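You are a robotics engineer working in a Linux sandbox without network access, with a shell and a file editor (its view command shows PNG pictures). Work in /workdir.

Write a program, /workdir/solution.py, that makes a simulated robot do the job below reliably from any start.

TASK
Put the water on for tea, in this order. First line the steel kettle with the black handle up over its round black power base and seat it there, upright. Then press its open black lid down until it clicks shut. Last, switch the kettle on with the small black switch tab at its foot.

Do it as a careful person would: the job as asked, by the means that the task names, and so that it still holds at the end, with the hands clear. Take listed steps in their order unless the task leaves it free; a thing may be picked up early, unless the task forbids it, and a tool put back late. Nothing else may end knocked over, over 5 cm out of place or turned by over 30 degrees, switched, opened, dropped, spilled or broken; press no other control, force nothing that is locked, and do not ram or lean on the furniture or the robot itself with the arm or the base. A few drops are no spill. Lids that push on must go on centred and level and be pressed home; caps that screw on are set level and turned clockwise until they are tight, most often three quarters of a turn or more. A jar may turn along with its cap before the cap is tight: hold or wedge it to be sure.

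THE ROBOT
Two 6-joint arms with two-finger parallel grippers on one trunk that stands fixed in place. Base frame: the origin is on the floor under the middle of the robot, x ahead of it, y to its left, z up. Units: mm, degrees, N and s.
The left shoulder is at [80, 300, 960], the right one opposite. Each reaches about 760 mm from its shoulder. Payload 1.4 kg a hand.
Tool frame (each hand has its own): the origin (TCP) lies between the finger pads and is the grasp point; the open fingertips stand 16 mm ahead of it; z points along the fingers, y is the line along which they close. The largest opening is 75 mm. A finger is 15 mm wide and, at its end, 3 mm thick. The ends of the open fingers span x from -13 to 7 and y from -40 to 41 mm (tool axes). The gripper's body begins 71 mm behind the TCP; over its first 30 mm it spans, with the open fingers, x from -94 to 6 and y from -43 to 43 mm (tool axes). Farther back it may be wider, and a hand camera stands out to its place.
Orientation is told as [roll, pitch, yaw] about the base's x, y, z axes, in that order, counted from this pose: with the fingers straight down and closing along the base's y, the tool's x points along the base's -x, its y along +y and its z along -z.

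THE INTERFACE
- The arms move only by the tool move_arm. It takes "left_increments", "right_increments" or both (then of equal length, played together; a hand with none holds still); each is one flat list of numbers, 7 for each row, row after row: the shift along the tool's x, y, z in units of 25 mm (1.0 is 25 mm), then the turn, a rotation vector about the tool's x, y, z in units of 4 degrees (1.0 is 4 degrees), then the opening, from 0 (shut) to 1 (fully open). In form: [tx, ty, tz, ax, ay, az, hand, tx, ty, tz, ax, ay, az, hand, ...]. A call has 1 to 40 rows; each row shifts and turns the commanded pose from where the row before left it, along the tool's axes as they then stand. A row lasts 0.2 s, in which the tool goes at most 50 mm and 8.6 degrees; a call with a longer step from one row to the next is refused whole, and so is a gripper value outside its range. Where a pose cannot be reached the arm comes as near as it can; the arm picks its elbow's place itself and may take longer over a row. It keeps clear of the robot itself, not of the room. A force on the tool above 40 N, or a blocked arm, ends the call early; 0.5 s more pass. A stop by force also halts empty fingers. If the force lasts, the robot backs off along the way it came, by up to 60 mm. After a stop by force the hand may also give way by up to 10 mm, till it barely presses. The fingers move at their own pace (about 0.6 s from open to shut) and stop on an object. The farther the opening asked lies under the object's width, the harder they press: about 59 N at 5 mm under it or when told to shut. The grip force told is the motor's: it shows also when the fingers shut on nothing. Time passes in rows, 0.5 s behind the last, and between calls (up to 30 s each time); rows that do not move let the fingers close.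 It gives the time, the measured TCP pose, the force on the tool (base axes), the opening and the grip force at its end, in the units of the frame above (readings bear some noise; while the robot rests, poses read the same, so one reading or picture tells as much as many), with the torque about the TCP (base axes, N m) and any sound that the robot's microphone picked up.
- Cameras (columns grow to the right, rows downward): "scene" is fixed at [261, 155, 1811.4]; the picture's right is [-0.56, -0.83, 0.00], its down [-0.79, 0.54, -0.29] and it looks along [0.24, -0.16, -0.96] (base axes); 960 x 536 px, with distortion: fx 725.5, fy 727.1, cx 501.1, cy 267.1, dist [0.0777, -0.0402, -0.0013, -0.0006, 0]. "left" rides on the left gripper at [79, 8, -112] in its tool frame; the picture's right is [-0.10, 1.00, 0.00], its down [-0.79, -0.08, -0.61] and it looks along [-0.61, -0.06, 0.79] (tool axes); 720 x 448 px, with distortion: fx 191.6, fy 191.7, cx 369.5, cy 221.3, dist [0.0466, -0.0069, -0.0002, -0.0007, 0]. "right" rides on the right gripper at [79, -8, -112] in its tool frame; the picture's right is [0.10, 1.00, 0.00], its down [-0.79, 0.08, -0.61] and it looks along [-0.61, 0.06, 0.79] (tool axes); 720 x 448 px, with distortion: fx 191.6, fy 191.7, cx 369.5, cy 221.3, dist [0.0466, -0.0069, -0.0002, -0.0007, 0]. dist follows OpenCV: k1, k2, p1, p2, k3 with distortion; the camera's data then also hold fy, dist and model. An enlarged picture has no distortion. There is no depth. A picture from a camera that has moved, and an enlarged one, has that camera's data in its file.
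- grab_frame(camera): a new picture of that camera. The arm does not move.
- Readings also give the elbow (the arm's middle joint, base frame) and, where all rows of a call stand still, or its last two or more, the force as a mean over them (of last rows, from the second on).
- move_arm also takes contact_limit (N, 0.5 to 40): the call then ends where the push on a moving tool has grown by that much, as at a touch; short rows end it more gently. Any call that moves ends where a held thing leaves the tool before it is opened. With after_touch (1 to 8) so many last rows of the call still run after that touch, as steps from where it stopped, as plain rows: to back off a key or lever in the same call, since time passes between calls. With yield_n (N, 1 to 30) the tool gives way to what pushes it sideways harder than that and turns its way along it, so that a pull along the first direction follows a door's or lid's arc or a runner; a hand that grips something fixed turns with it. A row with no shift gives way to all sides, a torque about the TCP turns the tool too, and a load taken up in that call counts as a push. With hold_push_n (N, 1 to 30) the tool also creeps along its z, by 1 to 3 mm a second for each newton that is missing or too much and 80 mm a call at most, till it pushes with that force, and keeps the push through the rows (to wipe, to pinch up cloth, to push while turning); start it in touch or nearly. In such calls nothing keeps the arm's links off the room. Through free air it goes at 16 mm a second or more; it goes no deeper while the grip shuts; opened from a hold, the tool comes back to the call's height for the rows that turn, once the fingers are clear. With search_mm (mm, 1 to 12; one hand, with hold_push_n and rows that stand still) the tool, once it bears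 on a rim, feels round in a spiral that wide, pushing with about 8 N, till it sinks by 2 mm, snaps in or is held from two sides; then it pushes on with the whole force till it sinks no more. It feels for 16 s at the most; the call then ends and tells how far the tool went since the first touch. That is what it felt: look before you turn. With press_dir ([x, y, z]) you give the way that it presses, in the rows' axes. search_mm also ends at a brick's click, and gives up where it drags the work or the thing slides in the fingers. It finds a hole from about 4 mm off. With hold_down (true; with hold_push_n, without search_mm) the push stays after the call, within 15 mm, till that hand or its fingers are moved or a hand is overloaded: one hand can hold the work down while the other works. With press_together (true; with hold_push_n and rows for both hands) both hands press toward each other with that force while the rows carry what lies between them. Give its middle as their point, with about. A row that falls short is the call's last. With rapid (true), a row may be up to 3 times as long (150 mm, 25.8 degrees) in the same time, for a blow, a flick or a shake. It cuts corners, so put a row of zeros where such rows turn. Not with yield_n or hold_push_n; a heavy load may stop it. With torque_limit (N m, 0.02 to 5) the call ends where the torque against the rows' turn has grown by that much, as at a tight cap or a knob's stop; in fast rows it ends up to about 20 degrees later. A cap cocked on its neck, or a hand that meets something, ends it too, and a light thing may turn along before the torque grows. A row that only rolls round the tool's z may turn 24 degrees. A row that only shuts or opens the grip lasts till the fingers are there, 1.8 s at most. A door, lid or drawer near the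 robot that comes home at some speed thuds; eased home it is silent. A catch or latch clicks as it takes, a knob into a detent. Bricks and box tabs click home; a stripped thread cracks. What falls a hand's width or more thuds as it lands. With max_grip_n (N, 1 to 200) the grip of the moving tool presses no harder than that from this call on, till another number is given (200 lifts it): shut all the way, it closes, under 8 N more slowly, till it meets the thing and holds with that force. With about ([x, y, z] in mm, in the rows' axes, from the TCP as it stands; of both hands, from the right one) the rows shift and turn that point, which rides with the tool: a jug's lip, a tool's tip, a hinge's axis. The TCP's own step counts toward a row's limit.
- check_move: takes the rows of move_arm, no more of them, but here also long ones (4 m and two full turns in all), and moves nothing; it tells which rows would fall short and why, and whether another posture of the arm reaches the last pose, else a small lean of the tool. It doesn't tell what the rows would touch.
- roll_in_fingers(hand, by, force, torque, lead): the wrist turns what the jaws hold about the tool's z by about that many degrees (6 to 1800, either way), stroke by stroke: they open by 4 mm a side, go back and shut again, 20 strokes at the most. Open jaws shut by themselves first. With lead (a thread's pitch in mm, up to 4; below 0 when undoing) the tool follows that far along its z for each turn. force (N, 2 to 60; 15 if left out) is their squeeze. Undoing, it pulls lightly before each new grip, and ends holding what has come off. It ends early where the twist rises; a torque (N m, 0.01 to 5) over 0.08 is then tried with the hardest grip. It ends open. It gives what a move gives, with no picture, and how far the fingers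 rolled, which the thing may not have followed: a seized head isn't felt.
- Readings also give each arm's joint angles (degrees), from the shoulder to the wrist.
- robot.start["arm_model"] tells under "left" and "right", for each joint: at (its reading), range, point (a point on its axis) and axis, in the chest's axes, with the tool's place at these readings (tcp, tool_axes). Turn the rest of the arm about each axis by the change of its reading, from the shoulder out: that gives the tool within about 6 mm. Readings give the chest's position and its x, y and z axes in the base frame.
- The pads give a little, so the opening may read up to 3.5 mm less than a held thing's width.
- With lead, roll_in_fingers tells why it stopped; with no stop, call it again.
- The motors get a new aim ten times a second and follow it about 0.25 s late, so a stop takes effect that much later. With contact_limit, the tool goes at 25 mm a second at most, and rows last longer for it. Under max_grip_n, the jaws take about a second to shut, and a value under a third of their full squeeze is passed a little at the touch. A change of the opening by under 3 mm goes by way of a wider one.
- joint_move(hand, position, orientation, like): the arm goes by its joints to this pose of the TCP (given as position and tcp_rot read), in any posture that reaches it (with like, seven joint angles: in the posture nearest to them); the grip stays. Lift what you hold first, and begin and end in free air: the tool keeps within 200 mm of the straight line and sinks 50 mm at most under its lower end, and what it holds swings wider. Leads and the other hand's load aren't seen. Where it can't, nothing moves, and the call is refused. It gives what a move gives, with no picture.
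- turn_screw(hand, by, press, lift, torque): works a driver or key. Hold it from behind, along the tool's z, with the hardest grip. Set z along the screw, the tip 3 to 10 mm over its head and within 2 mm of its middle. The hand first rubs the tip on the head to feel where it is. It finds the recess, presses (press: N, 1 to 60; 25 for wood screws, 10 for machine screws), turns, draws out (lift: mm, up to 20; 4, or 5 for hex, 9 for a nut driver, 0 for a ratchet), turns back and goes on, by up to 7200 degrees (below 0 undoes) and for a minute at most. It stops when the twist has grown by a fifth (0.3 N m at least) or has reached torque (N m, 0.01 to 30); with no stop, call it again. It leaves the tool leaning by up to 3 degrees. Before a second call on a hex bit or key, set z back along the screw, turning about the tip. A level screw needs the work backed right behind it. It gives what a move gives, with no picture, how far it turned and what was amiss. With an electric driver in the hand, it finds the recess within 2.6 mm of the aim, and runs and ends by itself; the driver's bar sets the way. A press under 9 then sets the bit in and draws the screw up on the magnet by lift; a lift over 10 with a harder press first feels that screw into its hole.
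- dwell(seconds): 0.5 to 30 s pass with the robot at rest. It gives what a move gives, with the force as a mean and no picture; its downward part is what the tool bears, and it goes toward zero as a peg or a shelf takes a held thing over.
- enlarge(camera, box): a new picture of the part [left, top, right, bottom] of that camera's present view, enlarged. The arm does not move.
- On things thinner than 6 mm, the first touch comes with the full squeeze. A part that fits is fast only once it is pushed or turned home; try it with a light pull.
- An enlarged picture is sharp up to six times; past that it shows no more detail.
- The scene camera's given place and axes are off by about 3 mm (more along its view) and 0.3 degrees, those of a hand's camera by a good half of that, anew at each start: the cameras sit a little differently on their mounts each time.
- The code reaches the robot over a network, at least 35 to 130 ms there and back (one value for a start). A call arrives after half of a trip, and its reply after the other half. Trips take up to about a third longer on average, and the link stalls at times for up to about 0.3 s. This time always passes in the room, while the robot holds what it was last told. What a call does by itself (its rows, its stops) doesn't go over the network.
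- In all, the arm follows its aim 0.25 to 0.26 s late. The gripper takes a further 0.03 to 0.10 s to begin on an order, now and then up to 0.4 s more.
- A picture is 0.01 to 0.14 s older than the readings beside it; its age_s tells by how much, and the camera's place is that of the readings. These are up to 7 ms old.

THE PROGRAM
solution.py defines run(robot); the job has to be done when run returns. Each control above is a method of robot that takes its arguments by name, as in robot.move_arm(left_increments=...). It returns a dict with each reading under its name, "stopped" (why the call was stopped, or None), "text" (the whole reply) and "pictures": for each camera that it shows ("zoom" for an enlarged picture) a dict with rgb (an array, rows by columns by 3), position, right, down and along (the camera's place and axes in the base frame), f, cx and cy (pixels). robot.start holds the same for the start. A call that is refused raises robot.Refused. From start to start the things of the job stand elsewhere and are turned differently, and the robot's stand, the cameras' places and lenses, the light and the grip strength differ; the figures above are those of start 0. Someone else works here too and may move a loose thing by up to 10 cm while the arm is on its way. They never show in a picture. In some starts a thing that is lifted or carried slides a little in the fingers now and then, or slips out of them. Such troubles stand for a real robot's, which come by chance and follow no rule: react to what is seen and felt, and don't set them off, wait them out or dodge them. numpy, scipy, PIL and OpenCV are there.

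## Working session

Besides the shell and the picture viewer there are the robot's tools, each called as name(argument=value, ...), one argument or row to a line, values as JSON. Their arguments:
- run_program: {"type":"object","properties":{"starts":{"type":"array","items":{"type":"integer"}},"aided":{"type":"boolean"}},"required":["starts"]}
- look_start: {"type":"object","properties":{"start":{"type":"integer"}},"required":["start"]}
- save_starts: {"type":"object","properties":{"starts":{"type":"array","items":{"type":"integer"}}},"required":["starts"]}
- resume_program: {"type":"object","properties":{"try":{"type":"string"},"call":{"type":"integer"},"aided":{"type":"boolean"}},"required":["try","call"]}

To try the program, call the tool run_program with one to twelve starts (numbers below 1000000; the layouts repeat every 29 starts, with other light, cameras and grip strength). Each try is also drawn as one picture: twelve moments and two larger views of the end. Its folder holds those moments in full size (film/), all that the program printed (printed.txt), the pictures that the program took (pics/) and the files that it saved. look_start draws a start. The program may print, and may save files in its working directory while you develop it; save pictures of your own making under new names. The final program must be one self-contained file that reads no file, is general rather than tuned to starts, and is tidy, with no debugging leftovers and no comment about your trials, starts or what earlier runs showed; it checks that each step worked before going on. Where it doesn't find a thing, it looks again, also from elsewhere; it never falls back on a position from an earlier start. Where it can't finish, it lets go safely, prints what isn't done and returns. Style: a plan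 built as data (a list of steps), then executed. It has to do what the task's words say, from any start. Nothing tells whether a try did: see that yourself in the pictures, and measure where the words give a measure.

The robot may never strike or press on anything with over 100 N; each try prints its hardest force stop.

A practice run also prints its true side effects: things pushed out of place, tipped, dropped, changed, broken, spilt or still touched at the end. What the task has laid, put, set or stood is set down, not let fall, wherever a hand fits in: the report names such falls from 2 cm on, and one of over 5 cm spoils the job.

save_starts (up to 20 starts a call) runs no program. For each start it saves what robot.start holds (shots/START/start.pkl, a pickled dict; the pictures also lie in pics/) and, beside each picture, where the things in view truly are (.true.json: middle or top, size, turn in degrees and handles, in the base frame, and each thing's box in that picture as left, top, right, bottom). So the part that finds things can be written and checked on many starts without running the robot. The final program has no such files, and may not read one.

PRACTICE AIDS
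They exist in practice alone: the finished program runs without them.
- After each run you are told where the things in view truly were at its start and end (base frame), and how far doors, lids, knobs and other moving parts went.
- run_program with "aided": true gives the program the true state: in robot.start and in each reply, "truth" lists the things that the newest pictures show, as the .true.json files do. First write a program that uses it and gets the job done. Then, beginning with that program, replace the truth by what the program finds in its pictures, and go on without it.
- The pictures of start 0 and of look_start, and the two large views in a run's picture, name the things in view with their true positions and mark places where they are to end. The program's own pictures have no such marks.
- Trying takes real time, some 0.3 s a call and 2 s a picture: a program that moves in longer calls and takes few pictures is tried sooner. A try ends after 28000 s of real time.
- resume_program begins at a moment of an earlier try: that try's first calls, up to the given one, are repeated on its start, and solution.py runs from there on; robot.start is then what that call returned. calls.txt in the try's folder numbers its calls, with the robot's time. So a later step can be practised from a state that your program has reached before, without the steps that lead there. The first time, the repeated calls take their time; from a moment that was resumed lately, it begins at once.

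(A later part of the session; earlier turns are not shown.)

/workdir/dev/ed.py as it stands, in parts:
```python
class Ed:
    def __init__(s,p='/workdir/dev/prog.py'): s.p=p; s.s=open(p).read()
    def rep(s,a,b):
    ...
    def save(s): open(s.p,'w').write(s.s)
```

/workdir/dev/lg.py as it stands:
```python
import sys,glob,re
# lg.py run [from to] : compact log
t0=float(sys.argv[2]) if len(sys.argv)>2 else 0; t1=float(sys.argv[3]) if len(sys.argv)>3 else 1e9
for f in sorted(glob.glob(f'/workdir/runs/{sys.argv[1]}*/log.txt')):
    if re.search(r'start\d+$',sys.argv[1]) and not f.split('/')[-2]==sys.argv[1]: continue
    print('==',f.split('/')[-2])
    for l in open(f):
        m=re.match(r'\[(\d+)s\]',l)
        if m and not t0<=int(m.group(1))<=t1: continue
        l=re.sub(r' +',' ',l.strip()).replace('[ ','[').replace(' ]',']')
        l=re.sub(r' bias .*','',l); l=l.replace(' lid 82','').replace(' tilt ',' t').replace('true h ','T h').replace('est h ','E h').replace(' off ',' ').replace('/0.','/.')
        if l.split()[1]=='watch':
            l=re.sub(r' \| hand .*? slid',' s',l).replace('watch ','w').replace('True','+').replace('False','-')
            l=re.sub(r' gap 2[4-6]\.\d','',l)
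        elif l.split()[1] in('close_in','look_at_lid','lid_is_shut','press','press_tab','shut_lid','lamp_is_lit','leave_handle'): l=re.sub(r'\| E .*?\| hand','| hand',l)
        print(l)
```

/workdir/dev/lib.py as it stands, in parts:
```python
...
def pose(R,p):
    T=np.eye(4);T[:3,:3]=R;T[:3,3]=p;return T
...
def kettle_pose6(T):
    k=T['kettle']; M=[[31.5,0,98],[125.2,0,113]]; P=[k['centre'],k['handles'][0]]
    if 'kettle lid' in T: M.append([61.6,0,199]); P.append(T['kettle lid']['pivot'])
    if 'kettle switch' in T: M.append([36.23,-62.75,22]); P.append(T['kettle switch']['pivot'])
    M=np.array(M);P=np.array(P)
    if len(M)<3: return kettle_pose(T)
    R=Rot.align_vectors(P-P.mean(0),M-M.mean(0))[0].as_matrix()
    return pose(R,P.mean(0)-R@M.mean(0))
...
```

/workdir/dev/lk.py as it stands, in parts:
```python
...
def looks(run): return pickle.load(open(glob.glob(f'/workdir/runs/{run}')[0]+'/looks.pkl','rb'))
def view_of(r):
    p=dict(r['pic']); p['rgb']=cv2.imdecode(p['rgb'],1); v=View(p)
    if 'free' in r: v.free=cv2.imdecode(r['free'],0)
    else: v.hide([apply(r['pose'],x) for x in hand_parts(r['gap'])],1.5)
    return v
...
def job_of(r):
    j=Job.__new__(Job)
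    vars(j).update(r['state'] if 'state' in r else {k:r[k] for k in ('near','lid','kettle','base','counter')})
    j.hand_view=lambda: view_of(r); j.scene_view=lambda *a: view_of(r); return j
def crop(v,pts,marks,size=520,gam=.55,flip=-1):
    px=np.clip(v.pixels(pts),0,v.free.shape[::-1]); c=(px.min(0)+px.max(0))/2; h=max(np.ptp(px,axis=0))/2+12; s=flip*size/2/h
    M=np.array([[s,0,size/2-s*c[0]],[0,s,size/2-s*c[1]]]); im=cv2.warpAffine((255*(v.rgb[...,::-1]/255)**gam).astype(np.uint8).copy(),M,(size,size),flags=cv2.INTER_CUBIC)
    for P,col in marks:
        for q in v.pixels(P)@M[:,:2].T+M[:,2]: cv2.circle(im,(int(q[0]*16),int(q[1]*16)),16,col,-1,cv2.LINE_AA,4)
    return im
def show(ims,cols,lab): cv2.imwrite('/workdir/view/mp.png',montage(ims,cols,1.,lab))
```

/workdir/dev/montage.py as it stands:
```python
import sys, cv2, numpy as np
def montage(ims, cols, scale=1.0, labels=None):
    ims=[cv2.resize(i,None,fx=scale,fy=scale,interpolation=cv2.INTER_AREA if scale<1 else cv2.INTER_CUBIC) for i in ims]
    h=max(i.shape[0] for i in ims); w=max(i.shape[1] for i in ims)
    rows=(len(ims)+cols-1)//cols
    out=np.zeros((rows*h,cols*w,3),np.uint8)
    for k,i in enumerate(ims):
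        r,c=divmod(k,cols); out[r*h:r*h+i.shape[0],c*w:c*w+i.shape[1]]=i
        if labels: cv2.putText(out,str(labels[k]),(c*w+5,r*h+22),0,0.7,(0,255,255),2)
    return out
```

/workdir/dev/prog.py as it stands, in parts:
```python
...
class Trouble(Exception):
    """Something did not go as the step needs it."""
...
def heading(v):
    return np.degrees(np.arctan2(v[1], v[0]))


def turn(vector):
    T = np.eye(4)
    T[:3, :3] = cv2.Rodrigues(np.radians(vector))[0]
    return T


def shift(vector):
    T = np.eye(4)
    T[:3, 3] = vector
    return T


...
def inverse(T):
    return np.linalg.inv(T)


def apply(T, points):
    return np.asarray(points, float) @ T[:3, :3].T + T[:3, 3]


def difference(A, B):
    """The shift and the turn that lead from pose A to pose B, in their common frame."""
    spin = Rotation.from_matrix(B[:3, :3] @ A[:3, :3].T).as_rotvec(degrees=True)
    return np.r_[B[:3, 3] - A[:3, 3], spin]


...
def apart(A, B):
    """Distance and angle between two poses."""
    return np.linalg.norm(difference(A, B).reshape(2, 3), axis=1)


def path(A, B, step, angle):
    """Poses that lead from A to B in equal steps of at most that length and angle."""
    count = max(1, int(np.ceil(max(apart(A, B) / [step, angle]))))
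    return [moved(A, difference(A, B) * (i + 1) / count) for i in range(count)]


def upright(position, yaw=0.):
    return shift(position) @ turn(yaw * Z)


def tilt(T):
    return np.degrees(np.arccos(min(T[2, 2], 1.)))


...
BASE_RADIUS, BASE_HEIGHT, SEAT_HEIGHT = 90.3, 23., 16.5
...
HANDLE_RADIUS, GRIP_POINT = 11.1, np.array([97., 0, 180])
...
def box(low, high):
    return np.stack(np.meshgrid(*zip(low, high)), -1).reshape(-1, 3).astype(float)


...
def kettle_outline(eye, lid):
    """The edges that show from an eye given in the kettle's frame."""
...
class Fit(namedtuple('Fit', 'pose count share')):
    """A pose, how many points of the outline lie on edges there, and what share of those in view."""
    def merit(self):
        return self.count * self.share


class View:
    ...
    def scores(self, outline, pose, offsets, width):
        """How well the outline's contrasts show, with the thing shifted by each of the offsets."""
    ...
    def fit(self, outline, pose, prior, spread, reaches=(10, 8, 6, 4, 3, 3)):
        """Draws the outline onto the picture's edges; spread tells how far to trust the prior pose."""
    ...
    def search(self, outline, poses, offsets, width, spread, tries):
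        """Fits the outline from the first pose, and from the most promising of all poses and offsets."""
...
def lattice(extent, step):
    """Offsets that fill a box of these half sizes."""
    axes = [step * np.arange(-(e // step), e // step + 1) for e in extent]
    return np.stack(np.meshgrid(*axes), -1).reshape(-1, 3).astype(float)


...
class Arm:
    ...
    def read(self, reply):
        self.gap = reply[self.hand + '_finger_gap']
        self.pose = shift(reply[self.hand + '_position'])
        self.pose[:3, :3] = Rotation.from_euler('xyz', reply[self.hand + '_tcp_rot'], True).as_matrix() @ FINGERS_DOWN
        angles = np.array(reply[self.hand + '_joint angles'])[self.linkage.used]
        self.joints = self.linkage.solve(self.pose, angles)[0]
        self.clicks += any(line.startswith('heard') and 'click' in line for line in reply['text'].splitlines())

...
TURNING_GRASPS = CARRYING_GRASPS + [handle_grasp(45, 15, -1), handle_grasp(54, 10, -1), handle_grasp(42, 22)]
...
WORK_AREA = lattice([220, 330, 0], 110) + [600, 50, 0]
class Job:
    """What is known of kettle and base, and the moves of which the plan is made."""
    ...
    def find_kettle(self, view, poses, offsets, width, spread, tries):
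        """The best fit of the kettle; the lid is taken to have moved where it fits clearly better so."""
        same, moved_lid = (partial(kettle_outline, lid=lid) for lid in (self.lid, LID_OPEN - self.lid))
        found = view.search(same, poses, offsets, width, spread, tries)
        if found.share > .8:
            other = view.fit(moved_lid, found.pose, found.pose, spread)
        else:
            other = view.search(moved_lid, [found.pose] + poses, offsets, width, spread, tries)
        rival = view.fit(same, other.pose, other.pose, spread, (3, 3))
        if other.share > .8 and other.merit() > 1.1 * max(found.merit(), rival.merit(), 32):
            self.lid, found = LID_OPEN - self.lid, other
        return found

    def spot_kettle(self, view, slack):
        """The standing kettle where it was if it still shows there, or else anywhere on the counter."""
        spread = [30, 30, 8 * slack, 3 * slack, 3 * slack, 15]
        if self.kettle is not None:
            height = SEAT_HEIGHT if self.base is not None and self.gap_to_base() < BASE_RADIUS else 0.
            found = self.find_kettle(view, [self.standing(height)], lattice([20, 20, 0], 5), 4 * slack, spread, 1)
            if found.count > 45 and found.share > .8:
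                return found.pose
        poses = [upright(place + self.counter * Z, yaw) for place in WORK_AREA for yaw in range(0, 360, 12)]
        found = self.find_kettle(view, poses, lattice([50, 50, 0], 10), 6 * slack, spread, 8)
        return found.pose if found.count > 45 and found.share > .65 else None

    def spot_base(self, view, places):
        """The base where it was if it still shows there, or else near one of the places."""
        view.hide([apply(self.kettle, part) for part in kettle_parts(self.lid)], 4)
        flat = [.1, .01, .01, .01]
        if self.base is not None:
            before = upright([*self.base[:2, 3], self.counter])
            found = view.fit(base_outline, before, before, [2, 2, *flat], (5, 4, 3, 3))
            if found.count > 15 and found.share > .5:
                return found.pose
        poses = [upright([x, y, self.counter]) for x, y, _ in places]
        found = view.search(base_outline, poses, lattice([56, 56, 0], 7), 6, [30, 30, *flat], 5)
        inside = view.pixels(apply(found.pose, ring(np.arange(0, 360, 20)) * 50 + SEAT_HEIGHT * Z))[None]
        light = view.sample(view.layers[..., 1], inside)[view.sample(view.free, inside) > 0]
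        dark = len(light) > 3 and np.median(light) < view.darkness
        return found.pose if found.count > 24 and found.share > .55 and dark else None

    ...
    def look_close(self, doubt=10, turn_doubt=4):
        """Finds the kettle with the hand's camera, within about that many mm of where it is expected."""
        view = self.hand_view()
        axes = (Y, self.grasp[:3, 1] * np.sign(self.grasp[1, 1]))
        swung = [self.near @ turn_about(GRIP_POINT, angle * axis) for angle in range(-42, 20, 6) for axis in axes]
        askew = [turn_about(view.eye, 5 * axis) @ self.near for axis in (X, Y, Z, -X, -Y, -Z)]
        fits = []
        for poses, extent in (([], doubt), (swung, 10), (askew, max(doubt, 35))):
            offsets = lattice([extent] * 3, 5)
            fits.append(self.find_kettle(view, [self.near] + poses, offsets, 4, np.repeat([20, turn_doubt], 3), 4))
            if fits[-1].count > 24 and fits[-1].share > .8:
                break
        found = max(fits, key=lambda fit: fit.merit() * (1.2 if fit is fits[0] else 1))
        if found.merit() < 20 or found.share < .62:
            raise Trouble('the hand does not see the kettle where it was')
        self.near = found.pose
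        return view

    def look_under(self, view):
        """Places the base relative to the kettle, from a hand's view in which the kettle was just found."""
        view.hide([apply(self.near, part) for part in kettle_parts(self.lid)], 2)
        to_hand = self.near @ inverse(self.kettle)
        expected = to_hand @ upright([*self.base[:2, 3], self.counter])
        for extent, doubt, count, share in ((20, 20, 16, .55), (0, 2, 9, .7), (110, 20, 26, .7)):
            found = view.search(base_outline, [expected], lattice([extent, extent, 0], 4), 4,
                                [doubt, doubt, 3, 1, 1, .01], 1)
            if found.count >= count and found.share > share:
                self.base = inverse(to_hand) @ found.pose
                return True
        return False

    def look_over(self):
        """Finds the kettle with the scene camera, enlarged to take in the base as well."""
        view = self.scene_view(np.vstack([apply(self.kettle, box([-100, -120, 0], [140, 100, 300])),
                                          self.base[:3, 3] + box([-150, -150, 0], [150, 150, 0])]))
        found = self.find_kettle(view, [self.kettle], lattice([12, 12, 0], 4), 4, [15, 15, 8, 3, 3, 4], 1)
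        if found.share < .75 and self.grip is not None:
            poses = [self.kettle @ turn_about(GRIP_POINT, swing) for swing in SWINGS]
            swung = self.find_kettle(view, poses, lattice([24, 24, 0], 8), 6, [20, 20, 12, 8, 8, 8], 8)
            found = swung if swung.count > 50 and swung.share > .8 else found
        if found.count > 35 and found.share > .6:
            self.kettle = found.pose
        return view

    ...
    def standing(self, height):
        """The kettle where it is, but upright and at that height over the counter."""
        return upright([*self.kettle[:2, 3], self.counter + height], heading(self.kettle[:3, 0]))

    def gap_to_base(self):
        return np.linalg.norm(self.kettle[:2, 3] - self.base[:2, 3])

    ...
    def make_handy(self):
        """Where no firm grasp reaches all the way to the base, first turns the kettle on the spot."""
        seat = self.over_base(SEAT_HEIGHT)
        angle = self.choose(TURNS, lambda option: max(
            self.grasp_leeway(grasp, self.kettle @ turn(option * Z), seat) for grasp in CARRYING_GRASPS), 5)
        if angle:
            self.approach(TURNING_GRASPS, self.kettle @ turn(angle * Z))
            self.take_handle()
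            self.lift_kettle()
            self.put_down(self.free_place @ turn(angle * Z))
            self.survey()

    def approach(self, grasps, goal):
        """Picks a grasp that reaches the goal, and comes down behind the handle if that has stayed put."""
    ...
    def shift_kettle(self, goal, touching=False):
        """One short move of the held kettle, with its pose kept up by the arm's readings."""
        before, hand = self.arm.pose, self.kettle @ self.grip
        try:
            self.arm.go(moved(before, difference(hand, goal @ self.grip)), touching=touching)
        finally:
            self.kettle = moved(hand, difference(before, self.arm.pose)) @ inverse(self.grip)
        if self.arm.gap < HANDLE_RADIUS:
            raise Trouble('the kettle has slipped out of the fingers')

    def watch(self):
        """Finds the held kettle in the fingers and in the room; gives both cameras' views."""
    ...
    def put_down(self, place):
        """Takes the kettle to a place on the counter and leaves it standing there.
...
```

```bash
cd /workdir; python3 dev/lg.py 055_start99 52 480 | grep -v -E "let_go|is_seated False" | cut -c1-235 | head -50
```

```text
== 055_start99
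[53s] w+ K97/.93 K118/.94 b78/.87 | T h41 t0.6 [-194.8 -163.2] | E h41 t0.5/.0 [-194.8 -162.5] s [-2.3 2.4 -1.3] F 52.8
[56s] w+ K97/.92 K120/.97 b74/.82 | T h38 t0.4 [-169.3 -140.5] | E h38 t0.1/.0 [-169.6 -140.3] s [-2.3 2.4 -1.4] F 52.9
[58s] w+ K97/.92 K120/.99 b60/.80 | T h38 t0.4 [-144.8 -120.8] | E h39 t0.1/.0 [-145.4 -120.8] s [-2.4 2.3 -1.4] F 52.8
[60s] w+ K95/.90 K120/.92 b49/.75 | T h35 t0.2 [-121.6 -100.2] | E h35 t0.3/.0 [-122.1 -100.3] s [-2.3 2.3 -1.3] F 53.4
[62s] w+ K95/.90 K123/.94 b40/.73 | T h37 t0.4 [-97.2 -81.4] | E h38 t0.3/.0 [-97.3 -81.1] s [-2.4 2.4 -1.3] F 53.0
[64s] w+ K92/.88 K118/.92 b30/.68 | T h40 t0.7 [-71.7 -60.3] | E h40 t0.4/.0 [-71.7 -60.5] s [-2.3 2.5 -1.6] F 53.2
[66s] w+ K96/.91 K134/.96 b24/.75 | T h39 t0.3 [-47.8 -42.1] | E h40 t0.3/.0 [-47.4 -41.6] s [-2.3 2.5 -1.4] F 53.0
[68s] w+ K95/.94 K136/.98 B20/.95 | T h37 t0.6 [-22.5 -21.7] | E h38 t0.2/.2 [-23.2 -21.8] s [-2.3 2.4 -1.4] F 53.3
[71s] reply ['stopped in row 1 (left hand): the arm was blocked; the commanded pose is now the measured one']
[71s] LOOSENED 30.1 | T h22 t3.3 [-33.9 -25.6] | E h38 t0.2/.2 [-23.2 -21.8] | hand [93.1 -5.5 164.7] slid [-2.3 2.4 -1.4] gap 30.1 F 1.1
[72s] wTROUBLE the hand does not see the kettle where it was K22/.30 K49/.51 K27/.43 | T h42 t21.3 [-48.6 -22.8] | E h84 t6.3/.2 [22.5 6.9] s [-2.3 2.4 -1.4] gap 31.7 F 9.0
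[72s] carry_kettle TROUBLE the hand does not see the kettle where it was | T h42 t21.3 [-48.6 -22.8] | E h84 t6.3/.2 [22.5 6.9] | hand [93.9 -3. 177.4] slid [-2.3 2.4 -1.4] gap 31.7 F 9.0
[72s] wTROUBLE the hand does not see the kettle where it was K8/.20 K10/.40 K9/.20 | T h23 t0.2 [-25.1 -40.2] lid -0 | E h84 t6.3/.2 [22.5 6.9] s [-2.3 2.4 -1.4] gap 31.7 F 9.0
[72s] wTROUBLE the hand does not see the kettle where it was K16/.13 K67/.70 K7/.17 K8/.35 K8/.22 | T h23 t0.2 [-25.1 -40.2] lid -0 | E h84 t6.3/.2 [22.5 6.9] s [-2.3 2.4 -1.4] gap 31.7 F 9.0
[102s] reply ['stopped in row 1 (left hand): the held thing left the tool; the commanded pose is now the measured one']
[102s] put_down TROUBLE stopped in row 1 (left hand): the held thing left the tool; the commanded pose is now the measured one K15/.13 K60/.64 | T h23 t0.2 [-25.1 -40.2] lid -0 | E h84 t6.3/.2 [22.5 6.9] | hand [86.2 7.2 287.1] slid [-
[109s] survey K40/.30 K91/.83 b9/.69 B16/.31 | T h23 t0.2 [-25.1 -40.2] lid -0 | E h16 t1.8/.2 [-23.9 -38.6] | hand [160.4 -68.3 194.1]
[132s] survey K84/.78 K91/.83 b14/.74 B14/.67 | T h23 t0.2 [-25.1 -40.2] lid -0 | E h14 t1.1/.2 [-23.2 -38.7] | hand [-55.3 118.8 322.7]
[164s] survey K85/.79 K93/.84 b10/.71 B20/.22 | T h23 t0.2 [-25.1 -40.2] lid -0 | E h16 t1.8/.2 [-23.9 -38.7] | hand [-55.8 120.1 322.]
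[186s] survey K85/.78 K90/.83 b14/.74 B16/.76 | T h23 t0.2 [-25.1 -40.2] lid -0 | E h13 t1.1/.2 [-23.1 -38.6] | hand [-55.2 120.4 321.9]
[216s] survey K84/.79 K91/.83 b14/.74 B14/.67 | T h23 t0.2 [-25.1 -40.2] lid -0 | E h13 t1.1/.2 [-23.1 -38.5] | hand [-55. 119.4 323.7]
[242s] survey K85/.79 K91/.83 b16/.76 | T h23 t0.2 [-25.1 -40.2] lid -0 | E h16 t1.2/.0 [-23.8 -39.2] | hand [11.2 128.8 328.2]
[278s] survey K89/.82 b15/.75 B15/.75 | T h23 t0.2 [-25.1 -40.2] lid -0 | E h22 t1.3/.0 [-24.5 -40.6] | hand [152.5 125.4 412.1]
[281s] approach | T h23 t0.2 [-25.1 -40.2] lid -0 | E h22 t1.3/.0 [-24.5 -40.6] | hand [154.8 80. 195.9] grasp [2] q [-12. 25. 122. -41. 46. -91.]
[282s] take_handle TROUBLE the hand does not see the kettle where it was K39/.36 K46/.37 K41/.37 | T h23 t0.2 [-25.1 -40.2] lid -0 | E h22 t1.3/.0 [-24.5 -40.6] | hand [163.1 70.8 183.7]
[293s] survey K88/.81 b15/.75 B15/.75 | T h23 t0.2 [-25.1 -40.2] lid -0 | E h22 t1.4/.0 [-24.6 -40.5] | hand [162.8 70.8 183.8]
[296s] survey K88/.82 b15/.75 B15/.75 | T h23 t0.2 [-25.1 -40.2] lid -0 | E h22 t1.3/.0 [-24.5 -40.6] | hand [162.9 71.2 183.9]
[306s] survey K87/.81 b15/.75 B14/.64 | T h23 t0.2 [-25.1 -40.2] lid -0 | E h22 t1.4/.0 [-24.6 -40.5] | hand [166.2 113. 398.7]
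[308s] approach | T h23 t0.2 [-25.1 -40.2] lid -0 | E h22 t1.4/.0 [-24.6 -40.5] | hand [162.8 64.4 189.5] grasp [2] q [-12. 26. 118. -37. 43. -92.]
[310s] take_handle TROUBLE the hand does not see the kettle where it was K38/.34 K37/.34 K44/.42 | T h23 t0.2 [-25.1 -40.2] lid -0 | E h22 t1.4/.0 [-24.6 -40.5] | hand [163.2 64.4 189.3]
[320s] survey K87/.81 b15/.75 B14/.70 | T h23 t0.2 [-25.1 -40.2] lid -0 | E h21 t1.4/.0 [-24.5 -40.4] | hand [162.6 64.5 189.3]
[322s] survey K88/.81 b15/.75 B14/.70 | T h23 t0.2 [-25.1 -40.2] lid -0 | E h22 t1.4/.0 [-24.5 -40.5] | hand [162.6 64.6 189.7]
[333s] survey K87/.81 b15/.75 B15/.75 | T h23 t0.2 [-25.1 -40.2] lid -0 | E h22 t1.4/.0 [-24.5 -40.5] | hand [166.1 113.4 401.3]
[336s] approach | T h23 t0.2 [-25.1 -40.2] lid -0 | E h22 t1.4/.0 [-24.5 -40.5] | hand [163.3 65.4 188.1] grasp [2] q [-12. 26. 119. -38. 44. -92.]
[338s] take_handle TROUBLE the hand does not see the kettle where it was K34/.32 K43/.35 K44/.41 | T h23 t0.2 [-25.1 -40.2] lid -0 | E h22 t1.4/.0 [-24.5 -40.5] | hand [163.8 65.1 187.3]
[347s] survey K88/.81 b15/.75 B15/.75 | T h23 t0.2 [-25.1 -40.2] lid -0 | E h21 t1.4/.0 [-24.5 -40.4] | hand [163.6 65.2 187.2]
[350s] survey K89/.81 b15/.75 B15/.75 | T h23 t0.2 [-25.1 -40.2] lid -0 | E h21 t1.4/.0 [-24.5 -40.4] | hand [163.6 65.2 187.5]
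[361s] survey K89/.81 b15/.75 B16/.73 | T h23 t0.2 [-25.1 -40.2] lid -0 | E h22 t1.4/.0 [-24.5 -40.5] | hand [166.2 112.9 399.2]
[364s] approach | T h23 t0.2 [-25.1 -40.2] lid -0 | E h22 t1.4/.0 [-24.5 -40.5] | hand [163.6 65.4 187.8] grasp [2] q [-12. 25. 119. -37. 44. -92.]
[365s] take_handle TROUBLE the hand does not see the kettle where it was K34/.31 K36/.32 K43/.41 | T h23 t0.2 [-25.1 -40.2] lid -0 | E h22 t1.4/.0 [-24.5 -40.5] | hand [164. 65.3 187.5]
[375s] survey K88/.82 b15/.75 B15/.75 | T h23 t0.2 [-25.1 -40.2] lid -0 | E h22 t1.3/.0 [-24.5 -40.6] | hand [163.9 65. 188.]
[378s] survey K88/.81 b15/.75 B15/.75 | T h23 t0.2 [-25.1 -40.2] lid -0 | E h21 t1.4/.0 [-24.5 -40.4] | hand [163.7 64.8 188.]
[387s] survey K88/.81 b15/.75 B15/.75 | T h23 t0.2 [-25.1 -40.2] lid -0 | E h21 t1.4/.0 [-24.5 -40.4] | hand [165.6 111.7 398.9]
[390s] approach | T h23 t0.2 [-25.1 -40.2] lid -0 | E h21 t1.4/.0 [-24.5 -40.4] | hand [164.5 63.5 191.1] grasp [2] q [-12. 26. 119. -38. 43. -92.]
[391s] take_handle TROUBLE the hand does not see the kettle where it was K38/.36 K38/.36 K40/.40 | T h23 t0.2 [-25.1 -40.2] lid -0 | E h21 t1.4/.0 [-24.5 -40.4] | hand [164.1 64. 190.8]
[401s] survey K89/.82 b15/.75 B15/.75 | T h23 t0.2 [-25.1 -40.2] lid -0 | E h22 t1.3/.0 [-24.5 -40.6] | hand [164.1 64. 190.9]
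[404s] survey K87/.80 K89/.82 b10/.71 B20/.22 | T h23 t0.2 [-25.1 -40.2] lid -0 | E h15 t1.5/.0 [-24.2 -38.7] | hand [164. 63.7 190.8]
[436s] survey K82/.75 K90/.83 b14/.74 B14/.67 | T h23 t0.2 [-25.1 -40.2] lid -0 | E h13 t1.1/.0 [-23.3 -38.6] | hand [163.8 64. 190.6]
[456s] survey K84/.79 K91/.84 b13/.72 B15/.75 | T h23 t0.2 [-25.1 -40.2] lid -0 | E h12 t1.0/.0 [-23.5 -38.6] | hand [156.3 73.1 201.8]
```

View /workdir/runs/055_start99/film.png

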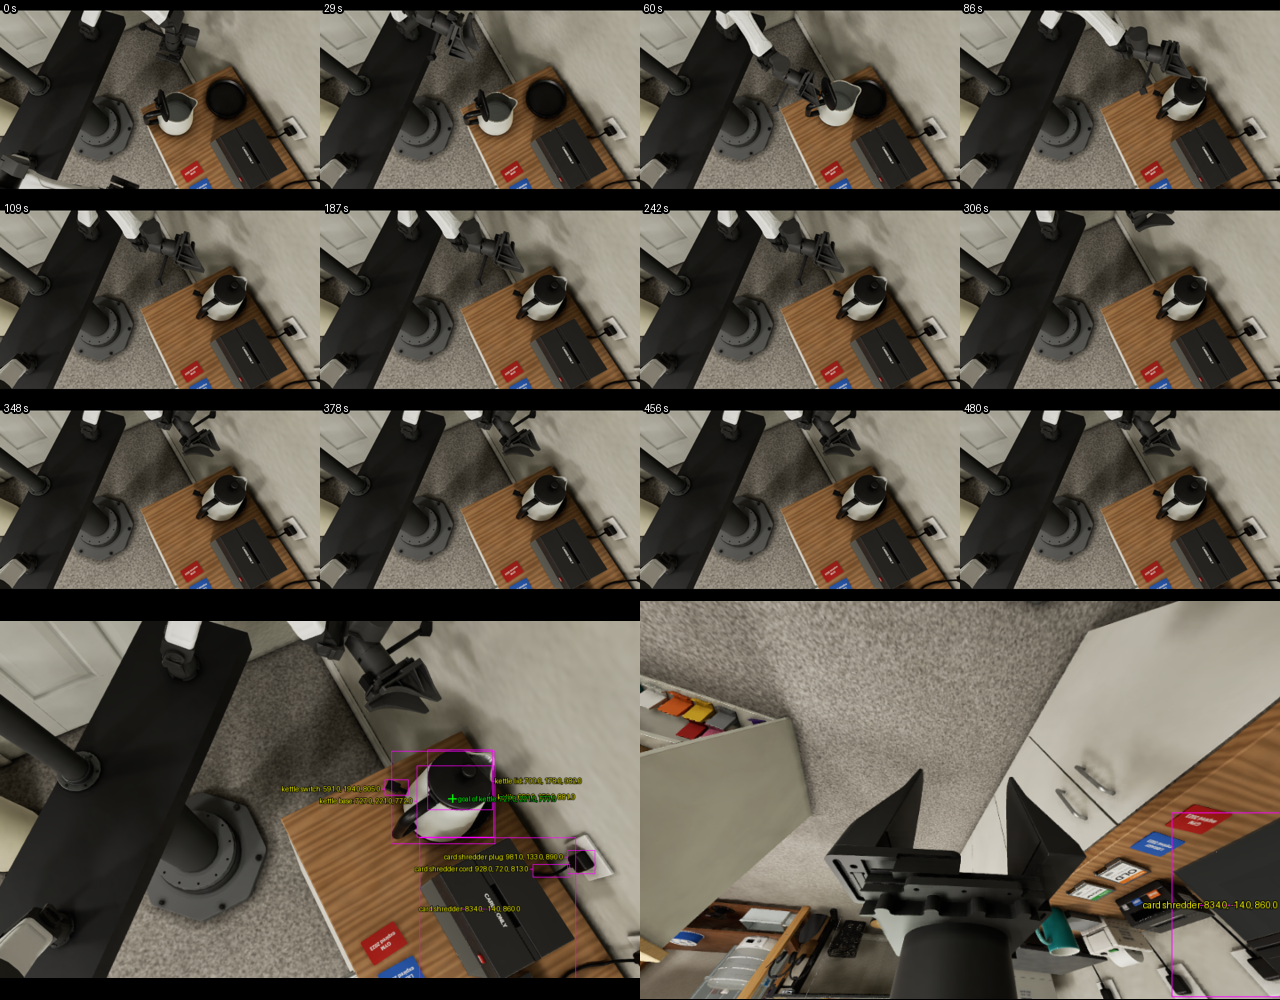

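```bash
cd /workdir; cat > dev/t35.py <<'E'
import sys,time; sys.path.insert(0,'/workdir/dev')
from lk import *
L=looks('055_start99')
ims=[];lab=[]
for t in (109,132,278,404):
    r=min([r for r in L if r['kind']=='scene_view' and r['by']=='survey'],key=lambda r:abs(r['t']-t))
    j=job_of(r); v=view_of(r); K=lib.kettle_pose6(r['T'])
    print(r['t'],'lid',j.lid,'counter',j.counter,'prior yaw',heading(j.kettle[:3,0]),'true',heading(K[:3,0]),K[:3,3])
    p=j.spot_kettle(v,1); print('  found',heading(p[:3,0]),p[:3,3],j.lid)
    f=v.fit(partial(kettle_outline,lid=0),K,K,[30,30,8,3,3,15]); print('  from truth',f.count,f.share,heading(f.pose[:3,0]),f.pose[:3,3])
    if t in (109,278):
      for P in (p,f.pose):
        rows=kettle_outline(apply(inverse(P),v.eye),0)
        v2=view_of(r); v2.rgb=v2.rgb*(.6+.4*v2.free[...,None])
        ims.append(crop(v2,apply(K,box([-110,-130,0],[140,110,200])),[(apply(P,rows[:,:3]),(0,255,0))],size=480,flip=1)); lab.append(str(r['t']))
show(ims,2,lab)
E
python3 dev/t35.py
```

```text
109.0 lid 82.0 counter 761.0478582995444 prior yaw -139.73912229088418 true -126.67830513824303 [701.9 180.8 782.9]
  found 95.38104316899529 [701.7 183.4 773.4] 82.0
  from truth 136 0.9855072463768116 -126.68268125790121 [700.2 181.5 782. ]
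131.8 lid 82.0 counter 761.0478582995444 prior yaw 64.41151782772491 true -126.67830513824303 [701.9 180.8 782.9]
  found 97.57301503972427 [701.9 183.4 774. ] 82.0
  from truth 135 0.9782608695652174 -126.69930352379365 [700.2 181.5 781.8]
278.1 lid 82.0 counter 761.0478582995444 prior yaw 102.78301784990767 true -126.67830513824303 [701.9 180.8 782.9]
  found 100.58948837011694 [700.5 181.3 783.5] 82.0
  from truth 136 0.9855072463768116 -126.70861795401304 [700.2 181.5 781.8]
403.6 lid 82.0 counter 761.0478582995444 prior yaw 100.59457248540578 true -126.67830513824303 [701.9 180.8 782.9]
  found 100.61189330899437 [700.6 181.5 782.7] 82.0
  from truth 136 0.9855072463768116 -126.69166295002223 [700.2 181.5 782. ]
```

View /workdir/view/mp.png

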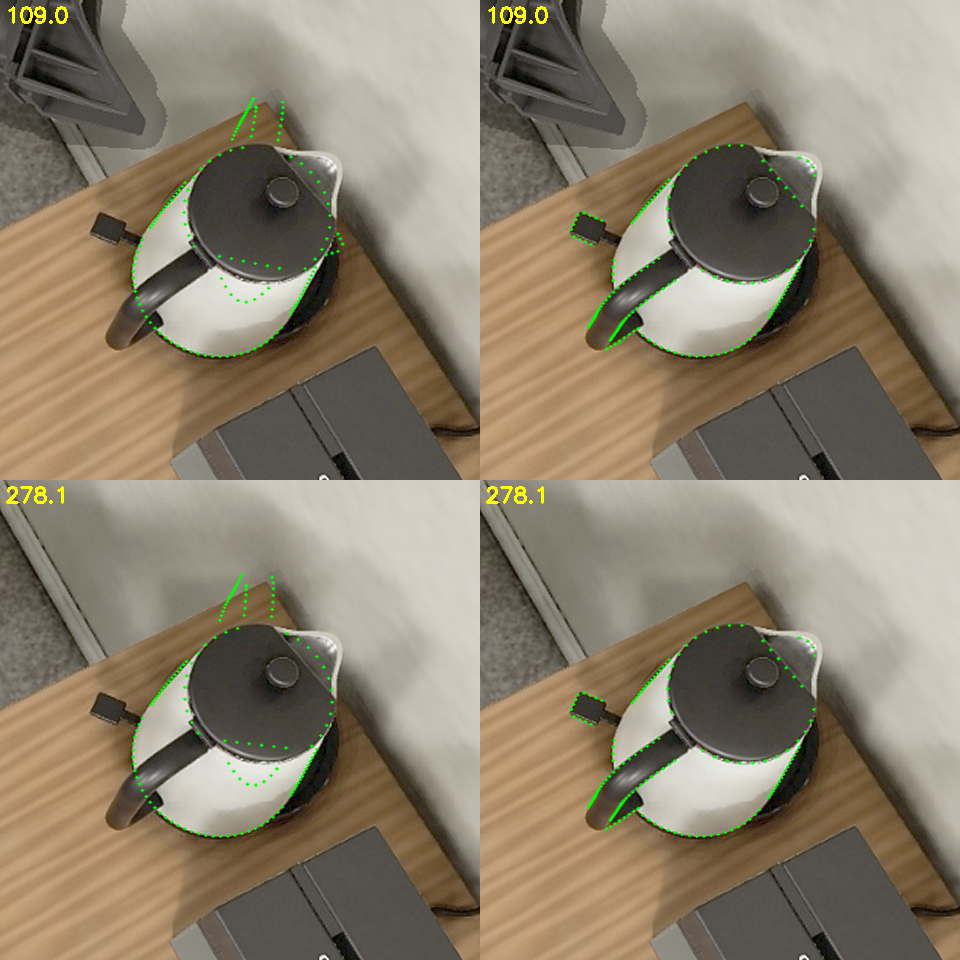

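```bash
cd /workdir; python3 - <<'E'
import sys; sys.path.insert(0,'dev'); from ed import Ed
e=Ed()
e.rep("""        if found.share > .8:
            other = view.fit(moved_lid""","""        if found.share > .8 and len(poses) == 1:
            other = view.fit(moved_lid""")
s=open('dev/prog.py').read()
a=s.index("    def spot_kettle("); b=s.index("    def spot_base(")
e.rep(s[a:b],'''    def spot_kettle(self, view, slack):
        """The standing kettle near where it was if it still shows there, or else anywhere on the counter."""
        spread = [30, 30, 8 * slack, 3 * slack, 3 * slack, 15]
        turns = [turn(yaw * Z) for yaw in range(0, 360, 12)]

        def around(pose):
            return self.find_kettle(view, [pose @ T for T in turns], lattice([20, 20, 0], 5), 4 * slack, spread, 3)

        if self.kettle is not None:
            on_base = self.base is not None and self.gap_to_base() < BASE_RADIUS
            found = around(self.standing(SEAT_HEIGHT if on_base else 0.))
            if found.count > 45 and found.share > .8:
                return found.pose
        poses = [shift(place + self.counter * Z) @ T for place in WORK_AREA for T in turns]
        outline = partial(kettle_outline, lid=self.lid)
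        found = around(view.search(outline, poses, lattice([50, 50, 0], 10), 6 * slack, spread, 8).pose)
        return found.pose if found.count > 45 and found.share > .65 else None

''')
e.rep("""        if angle:
            self.approach(TURNING_GRASPS, self.kettle @ turn(angle * Z))
""","""        if angle:
            turned = self.kettle @ turn(angle * Z)
            self.approach(TURNING_GRASPS, turned)
""")
e.rep("self.put_down(self.free_place @ turn(angle * Z))","self.put_down(upright(self.free_place[:3, 3], heading(turned[:3, 0])))")
e.rep('''        before, hand = self.arm.pose, self.kettle @ self.grip
        try:''','''        if self.arm.gap < HANDLE_RADIUS:
            raise Trouble('the kettle has slipped out of the fingers')
        before, hand = self.arm.pose, self.kettle @ self.grip
        try:''')
e.rep(''' @ inverse(self.grip)
        if self.arm.gap < HANDLE_RADIUS:
            raise Trouble('the kettle has slipped out of the fingers')

''',''' @ inverse(self.grip)

''')
e.save()
E
cat > dev/t36.py <<'E'
import sys,time; sys.path.insert(0,'/workdir/dev')
from lk import *
from multiprocessing import Pool
cv2.setNumThreads(1)
_fk=Job.find_kettle
F=[]
def f(j,*a):
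    r=_fk(j,*a); F.append(f'K{r.count}/{r.share:.2f}'); return r
Job.find_kettle=f
def one(d):
    L=pickle.load(open(d+'/looks.pkl','rb')); out=[]
    S=[r for r in L if r['kind']=='scene_view' and r['by']=='survey' and r['T']['kettle lid']['now']<10][:1]
    for r in S:
        K=lib.kettle_pose6(r['T'])
        for mode in ('as was','lost'):
            j=job_of(r); F.clear(); t=time.process_time()
            if mode=='lost': j.kettle=None; j.lid=82.
            p=j.spot_kettle(view_of(r),1)
            out.append(f"{d[-12:]} {r['t']} {mode} {' '.join(F)} lid {j.lid} err {None if p is None else difference(K,p)} tilt {tilt(K):.0f} {time.process_time()-t:.1f}s")
    return '\n'.join(out)
with Pool(2) as p:
    for s in p.map(one,sorted(glob.glob('/workdir/runs/05[345]_*'))):
        if s: print(s)
E
OMP_NUM_THREADS=1 OPENBLAS_NUM_THREADS=1 python3 dev/t36.py; grep -n "position" runs/055_start99/pics/*left.json | head -2; ls runs/055_start99 runs/055_start99/pics | head -20
```

```text
/053_start70 77.9 as was K116/1.00 lid 0.0 err [-5.  -0.6  0.9  0.2  0.1 -0.1] tilt 0 2.3s
/053_start70 77.9 lost K115/1.00 lid 0.0 err [-5.  -0.6  0.9  0.1  0.1 -0.1] tilt 0 20.8s
054_start100 90.2 as was K89/0.98 lid 0.0 err [-0.7 11.3 -0.1  0.8 -0.9  0.6] tilt 0 2.3s
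054_start100 90.2 lost K92/0.87 lid 82.0 err [ -2.5  10.5   5.4  -1.2   0.7 177.5] tilt 0 20.1s
054_start102 128.4 as was K49/0.43 K124/0.93 lid 82.0 err [ 1.4  3.1 12.5  0.6 -0.6 -0.1] tilt 0 27.0s
054_start102 128.4 lost K124/0.93 lid 82.0 err [ 1.4  3.1 12.5  0.6 -0.6 -0.1] tilt 0 18.9s
054_start103 70.5 as was K71/0.99 lid 0.0 err [-11.1  -4.7   8.7  -0.4  -0.3  -0.3] tilt 0 2.3s
054_start103 70.5 lost K71/0.99 lid 0.0 err [-11.2  -4.6   9.3  -0.5  -0.3  -0.3] tilt 0 19.5s
054_start104 62.6 as was K33/0.45 K70/0.85 lid 82.0 err [-1.7  3.3 -8.5  0.3  0.4  0.1] tilt 10 26.7s
054_start104 62.6 lost K70/0.85 lid 82.0 err [-1.7  3.3 -8.5  0.3  0.4  0.1] tilt 10 22.2s
/054_start96 67.9 as was K76/0.72 K82/0.93 lid 82.0 err [  9.9  -3.3 -12.1  -0.9  -0.3  -0.7] tilt 0 22.7s
/054_start96 67.9 lost K82/0.93 lid 82.0 err [  9.9  -3.3 -12.1  -0.9  -0.3  -0.7] tilt 0 15.4s
/054_start97 76.8 as was K65/0.62 K87/0.93 lid 0.0 err [-5.9  7.2  3.5  0.8 -0.2  0.3] tilt 0 10.9s
/054_start97 76.8 lost K87/0.93 lid 0.0 err [-5.9  7.2  3.5  0.8 -0.2  0.3] tilt 0 16.7s
/055_start99 109.0 as was K52/0.36 K90/0.83 lid 82.0 err [  -1.1    2.1   -4.2    1.1    2.3 -169.4] tilt 0 19.9s
/055_start99 109.0 lost K90/0.83 lid 82.0 err [  -1.1    2.1   -4.2    1.1    2.3 -169.4] tilt 0 10.6s
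runs/055_start99/pics/000_left.json:1:{"position": [317.6, 310.1, 998.8], "right": [0.0963, 0.9954, 0.0052], "down": [0.7846, -0.0791, 0.615], "along": [0.6126, -0.0553, -0.7884], "f": 191.6, "cx": 369.5, "cy": 221.3, "fy": 191.7, "dist": [0.0466, -0.0069, -0.0002, -0.0007, 0], "model": "radial", "age_s": 0.024}
runs/055_start99/pics/017_left.json:1:{"position": [231.3, -23.6, 958.9], "right": [-0.1259, 0.3231, -0.9379], "down": [-0.4025, 0.8475, 0.346], "along": [0.9067, 0.4211, 0.0233], "f": 191.6, "cx": 369.5, "cy": 221.3, "fy": 191.7, "dist": [0.0466, -0.0069, -0.0002, -0.0007, 0], "model": "radial", "age_s": 0.029}
runs/055_start99:
calls.txt
film
film.png
joints.txt
log.txt
looks.pkl
pics
printed.txt
solution.py

runs/055_start99/pics:
000_left.json
000_left.png
000_right.json
000_right.png
000_scene.json
000_scene.png
002_scene.json
002_scene.png
```

```bash
cd /workdir; cat > dev/t37.py <<'E'
import sys,time; sys.path.insert(0,'/workdir/dev')
from lk import *
for d in ('055_start99','054_start100','054_start102','054_start96','054_start104'):
    L=looks(d)
    r=[r for r in L if r['kind']=='scene_view' and r['by']=='survey' and r['T']['kettle lid']['now']<10][0]
    K=lib.kettle_pose6(r['T']); v=view_of(r)
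    P=upright([*K[:2,3],K[2,3]-5],heading(K[:3,0])+5)
    print(d)
    for lid in (0,82):
        o=partial(kettle_outline,lid=lid); M=[];N=[]
        for y in range(0,360,12):
            p=P@turn(y*Z); M.append(v.scores(o,p,lattice([20,20,0],5),4).max()); N.append(len(o(apply(inverse(p),v.eye))))
        M=np.array(M);N=np.array(N)
        f=v.fit(o,K,K,[30,30,8,3,3,15])
        print('  lid',lid,'mean top',np.argsort(-M)[:5]*12,(100*np.sort(M)[::-1][:5]).round(),'sum top',np.argsort(-M*N)[:5]*12,np.sort(M*N)[::-1][:5].round(),'fit',f.count,round(f.share,2))
E
python3 dev/t37.py
```

```text
055_start99
  lid 0 mean top [  0 204 216 180 348] [22. 22. 21. 20. 19.] sum top [  0 204 348 168 180] [35. 30. 29. 29. 28.] fit 136 0.99
  lid 82 mean top [180 228 192 216 204] [26. 26. 26. 25. 25.] sum top [180 192 168 204 216] [40. 39. 38. 37. 37.] fit 118 0.86
054_start100
  lid 0 mean top [120 156 168 144 348] [16. 15. 15. 15. 15.] sum top [204   0 120 192 180] [24. 24. 23. 23. 22.] fit 89 0.98
  lid 82 mean top [168 180 156 132 192] [24. 23. 20. 20. 20.] sum top [168 192 180 132 120] [35. 33. 33. 30. 30.] fit 67 0.99
054_start102
  lid 0 mean top [348   0 180 168 204] [23. 22. 21. 21. 20.] sum top [348   0 180 168 204] [30. 29. 29. 27. 27.] fit 119 0.98
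  lid 82 mean top [180 168 192 204 156] [27. 27. 26. 25. 24.] sum top [180 168 192 240 156] [42. 41. 40. 38. 38.] fit 122 0.94
054_start96
  lid 0 mean top [  0 348 336 168  24] [17. 16. 14. 14. 13.] sum top [  0 348 168 336 180] [18. 17. 16. 15. 15.] fit 66 0.99
  lid 82 mean top [168 180 156   0 348] [19. 18. 18. 18. 18.] sum top [168 180 156 108 120] [32. 30. 30. 30. 29.] fit 77 0.85
054_start104
  lid 0 mean top [  0 252 180 192 348] [15. 14. 13. 13. 11.] sum top [  0 252 180 192 312] [19. 19. 17. 17. 15.] fit 80 0.98
  lid 82 mean top [348 252   0 180 192] [14. 14. 14. 13. 13.] sum top [252 180 192 228 204] [23. 21. 20. 20. 20.] fit 80 0.96
```

```bash
cd /workdir; python3 - <<'E'
import sys; sys.path.insert(0,'dev'); from ed import Ed
e=Ed()
s=open('dev/prog.py').read()
a=s.index("    def spot_kettle("); b=s.index("    def spot_base(")
e.rep(s[a:b],'''    def spot_kettle(self, view, slack):
        """The standing kettle as it stood if it still shows so, or else turned or anywhere on the counter."""
        spread, yaws = [30, 30, 8 * slack, 3 * slack, 3 * slack, 15], range(0, 360, 12)
        nearby, found = lattice([20, 20, 0], 5), Fit(None, 0, 0.)
        if self.kettle is not None:
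            height = SEAT_HEIGHT if self.base is not None and self.gap_to_base() < BASE_RADIUS else 0.
            found = self.find_kettle(view, [self.standing(height)], nearby, 4 * slack, spread, 1)
        if not found.shows(45, .8):
            poses = [upright(place + self.counter * Z, yaw) for place in WORK_AREA for yaw in yaws]
            outline = partial(kettle_outline, lid=self.lid)
            found = view.search(outline, poses, lattice([50, 50, 0], 10), 6 * slack, spread, 8)
        if not found.shows(45, .92):
            poses = [found.pose] + [upright(found.pose[:3, 3], yaw) for yaw in yaws]
            found = self.find_kettle(view, poses, nearby, 4 * slack, spread, 6)
        return found.pose if found.shows(45, .65) else None

''')
e.rep('''        return self.count * self.share
''','''        return self.count * self.share ** 2

    def shows(self, count, share):
        return self.count > count and self.share > share
''')
e.rep("1.1 * max(found.merit(), rival.merit(), 32)","1.12 * max(found.merit(), rival.merit(), 29)")
e.rep("if found.merit() < 20 or found.share < .62:","if found.merit() < 16 or found.share < .62:")
e.rep("if found.count > 15 and found.share > .5:","if found.shows(15, .5):")
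e.rep("found.count > 24 and found.share > .55 and dark","found.shows(24, .55) and dark")
e.rep("if fits[-1].count > 24 and fits[-1].share > .8:","if fits[-1].shows(24, .8):")
e.rep("((20, 20, 16, .55), (0, 2, 9, .7), (110, 20, 26, .7))","((20, 20, 15, .55), (0, 2, 8, .7), (110, 20, 25, .7))")
e.rep("if found.count >= count and found.share > share:","if found.shows(count, share):")
e.rep("swung if swung.count > 50 and swung.share > .8 else found","swung if swung.shows(50, .8) else found")
e.rep("if found.count > 35 and found.share > .6:","if found.shows(35, .6):")
e.rep("(1.2 if fit is fits[0] else 1)","(1.3 if fit is fits[0] else 1)")
e.save()
E
cat > dev/t38.py <<'E'
# replay every saved look with the present program; print only what is wrong or differs
import sys,time; sys.path.insert(0,'/workdir/dev')
from lk import *
from multiprocessing import Pool
cv2.setNumThreads(1)
_fk=Job.find_kettle
F=[]
def f(j,*a):
    r=_fk(j,*a); F.append(f'K{r.count}/{r.share:.2f}'); return r
Job.find_kettle=f
def one(d):
    L=pickle.load(open(d+'/looks.pkl','rb')); out=[]; n=0
    for i,r in enumerate(L):
        if 'kettle lid' not in r['T'] or r['t']>300: continue
        K=lib.kettle_pose6(r['T']); lid=r['T']['kettle lid']['now']; j=job_of(r); F.clear(); lid0=j.lid; bad=''
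        if r['kind']=='scene_view' and r['by'] in('survey','take_handle'):
            p=j.spot_kettle(view_of(r),1); n+=1
            if p is None or (apart(K,p)>[17,4]).any(): bad=f"err {None if p is None else difference(K,p)}"
        elif r['by']=='look_over' and 'over' in sys.argv:
            j.look_over(); n+=1
            if (apart(K,j.kettle)>[12,4]).any(): bad=f"err {difference(K,j.kettle)}"
        elif r['by']=='look_close' and 'close' in sys.argv:
            n+=1
            try:
                j.look_close(35 if j.grip is None else 10)
                if i+1<len(L) and L[i+1]['kind']=='scene_view' and (apart(j.near,L[i+1]['state']['near'])>[6,3]).any(): bad=f"differs {difference(j.near,L[i+1]['state']['near'])}"
            except Trouble: bad='lost'
        else: continue
        if abs(j.lid-lid)>40: bad+=f' LID {lid0}->{j.lid} true {lid:.0f}'
        if bad: out.append(f"{d[-12:]} {r['t']} {r['by']} {' '.join(F)} {bad} tilt {tilt(K):.0f}")
    return n,'\n'.join(out)
N=0
with Pool(2) as p:
    for n,s in p.imap(one,sorted(glob.glob('/workdir/runs/'+sys.argv[1]))):
        N+=n
        if s: print(s,flush=True)
print(N,'looks')
E
export OMP_NUM_THREADS=1 OPENBLAS_NUM_THREADS=1; python3 dev/t36.py | cut -c1-130;  timeout 420 python3 dev/t38.py '05[345]_*'
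```

```text
/053_start70 77.9 as was K116/1.00 lid 0.0 err [-5.  -0.6  0.9  0.2  0.1 -0.1] tilt 0 0.4s
/053_start70 77.9 lost K116/1.00 lid 0.0 err [-5.  -0.6  1.   0.2  0.1 -0.1] tilt 0 10.0s
054_start100 90.2 as was K89/0.98 lid 0.0 err [-0.7 11.3 -0.2  0.8 -0.9  0.6] tilt 0 0.4s
054_start100 90.2 lost K89/0.98 lid 0.0 err [-0.9 11.3  0.4  0.8 -0.9  0.5] tilt 0 10.7s
054_start102 128.4 as was K26/0.35 lid 82.0 err [ 1.6  3.2 10.3  0.6 -0.5 -0.2] tilt 0 9.4s
054_start102 128.4 lost  lid 82.0 err [ 1.6  3.2 10.3  0.6 -0.5 -0.2] tilt 0 9.5s
054_start103 70.5 as was K20/0.15 K71/0.99 lid 0.0 err [-11.2  -4.6   9.3  -0.5  -0.3  -0.3] tilt 0 11.1s
054_start103 70.5 lost K71/0.99 lid 0.0 err [-11.2  -4.6   9.3  -0.5  -0.3  -0.3] tilt 0 10.5s
054_start104 62.6 as was K24/0.34 K80/0.82 lid 82.0 err [-1.8  2.6 -8.1 -1.4  1.2  1.2] tilt 10 10.1s
054_start104 62.6 lost K80/0.82 lid 82.0 err [-1.8  2.6 -8.1 -1.4  1.2  1.2] tilt 10 10.2s
/054_start96 67.9 as was K55/0.61 K82/0.93 lid 82.0 err [  9.9  -3.3 -12.1  -0.9  -0.3  -0.7] tilt 0 10.5s
/054_start96 67.9 lost K82/0.93 lid 82.0 err [  9.9  -3.3 -12.1  -0.9  -0.3  -0.7] tilt 0 10.2s
/054_start97 76.8 as was K27/0.22 K87/0.93 lid 0.0 err [-5.9  7.2  3.5  0.8 -0.2  0.3] tilt 0 10.4s
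/054_start97 76.8 lost K87/0.93 lid 0.0 err [-5.9  7.2  3.5  0.8 -0.2  0.3] tilt 0 10.6s
/055_start99 109.0 as was K38/0.29 K136/0.99 lid 0.0 err [-1.6  1.1 -2.4  0.9 -0.1 -0. ] tilt 0 10.7s
/055_start99 109.0 lost K136/0.99 lid 0.0 err [-1.6  1.1 -2.4  0.9 -0.1 -0. ] tilt 0 10.5s
054_start101 89.5 take_handle K87/0.97 err [  4.2  -0.6 -17.4  -0.2  -1.4   1.3] tilt 4
054_start102 128.4 survey K26/0.35  LID 82.0->82.0 true -0 tilt 0
054_start102 142.2 survey K122/0.95  LID 82.0->82.0 true -0 tilt 0
054_start104 62.6 survey K24/0.34 K80/0.82  LID 82.0->82.0 true -0 tilt 10
054_start104 78.4 survey K91/0.79 K79/0.81  LID 82.0->82.0 true -0 tilt 10
054_start104 106.5 survey K79/0.82 K78/0.90 err [-5.6 -0.2 -1.1 -4.6  6.5  4.3] tilt 10
054_start104 110.5 survey K81/0.82 K77/0.89 err [-5.6 -0.3 -0.8 -4.7  6.5  4.3] tilt 10
/054_start96 67.9 survey K55/0.61 K82/0.93  LID 82.0->82.0 true -0 tilt 0
/054_start96 86.0 survey K78/0.86 K82/0.93  LID 82.0->82.0 true -0 tilt 0
/054_start97 129.9 survey K107/0.88 K107/0.89 err [-7.1  6.3 15.4  1.3  0.1  0.2] tilt 0
/054_start97 138.7 survey K110/0.91 K107/0.89 err [-7.1  6.2 16.4  1.4  0.1  0.2] tilt 0
/054_start97 154.5 take_handle K93/0.89 K92/0.87 err [-7.4  7.  17.2  1.6  0.2  0.7] tilt 0
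/054_start98 119.2 take_handle K89/0.98 err [ 15.2   2.7 -11.2   0.   -2.1   0.9] tilt 3
216 looks
```

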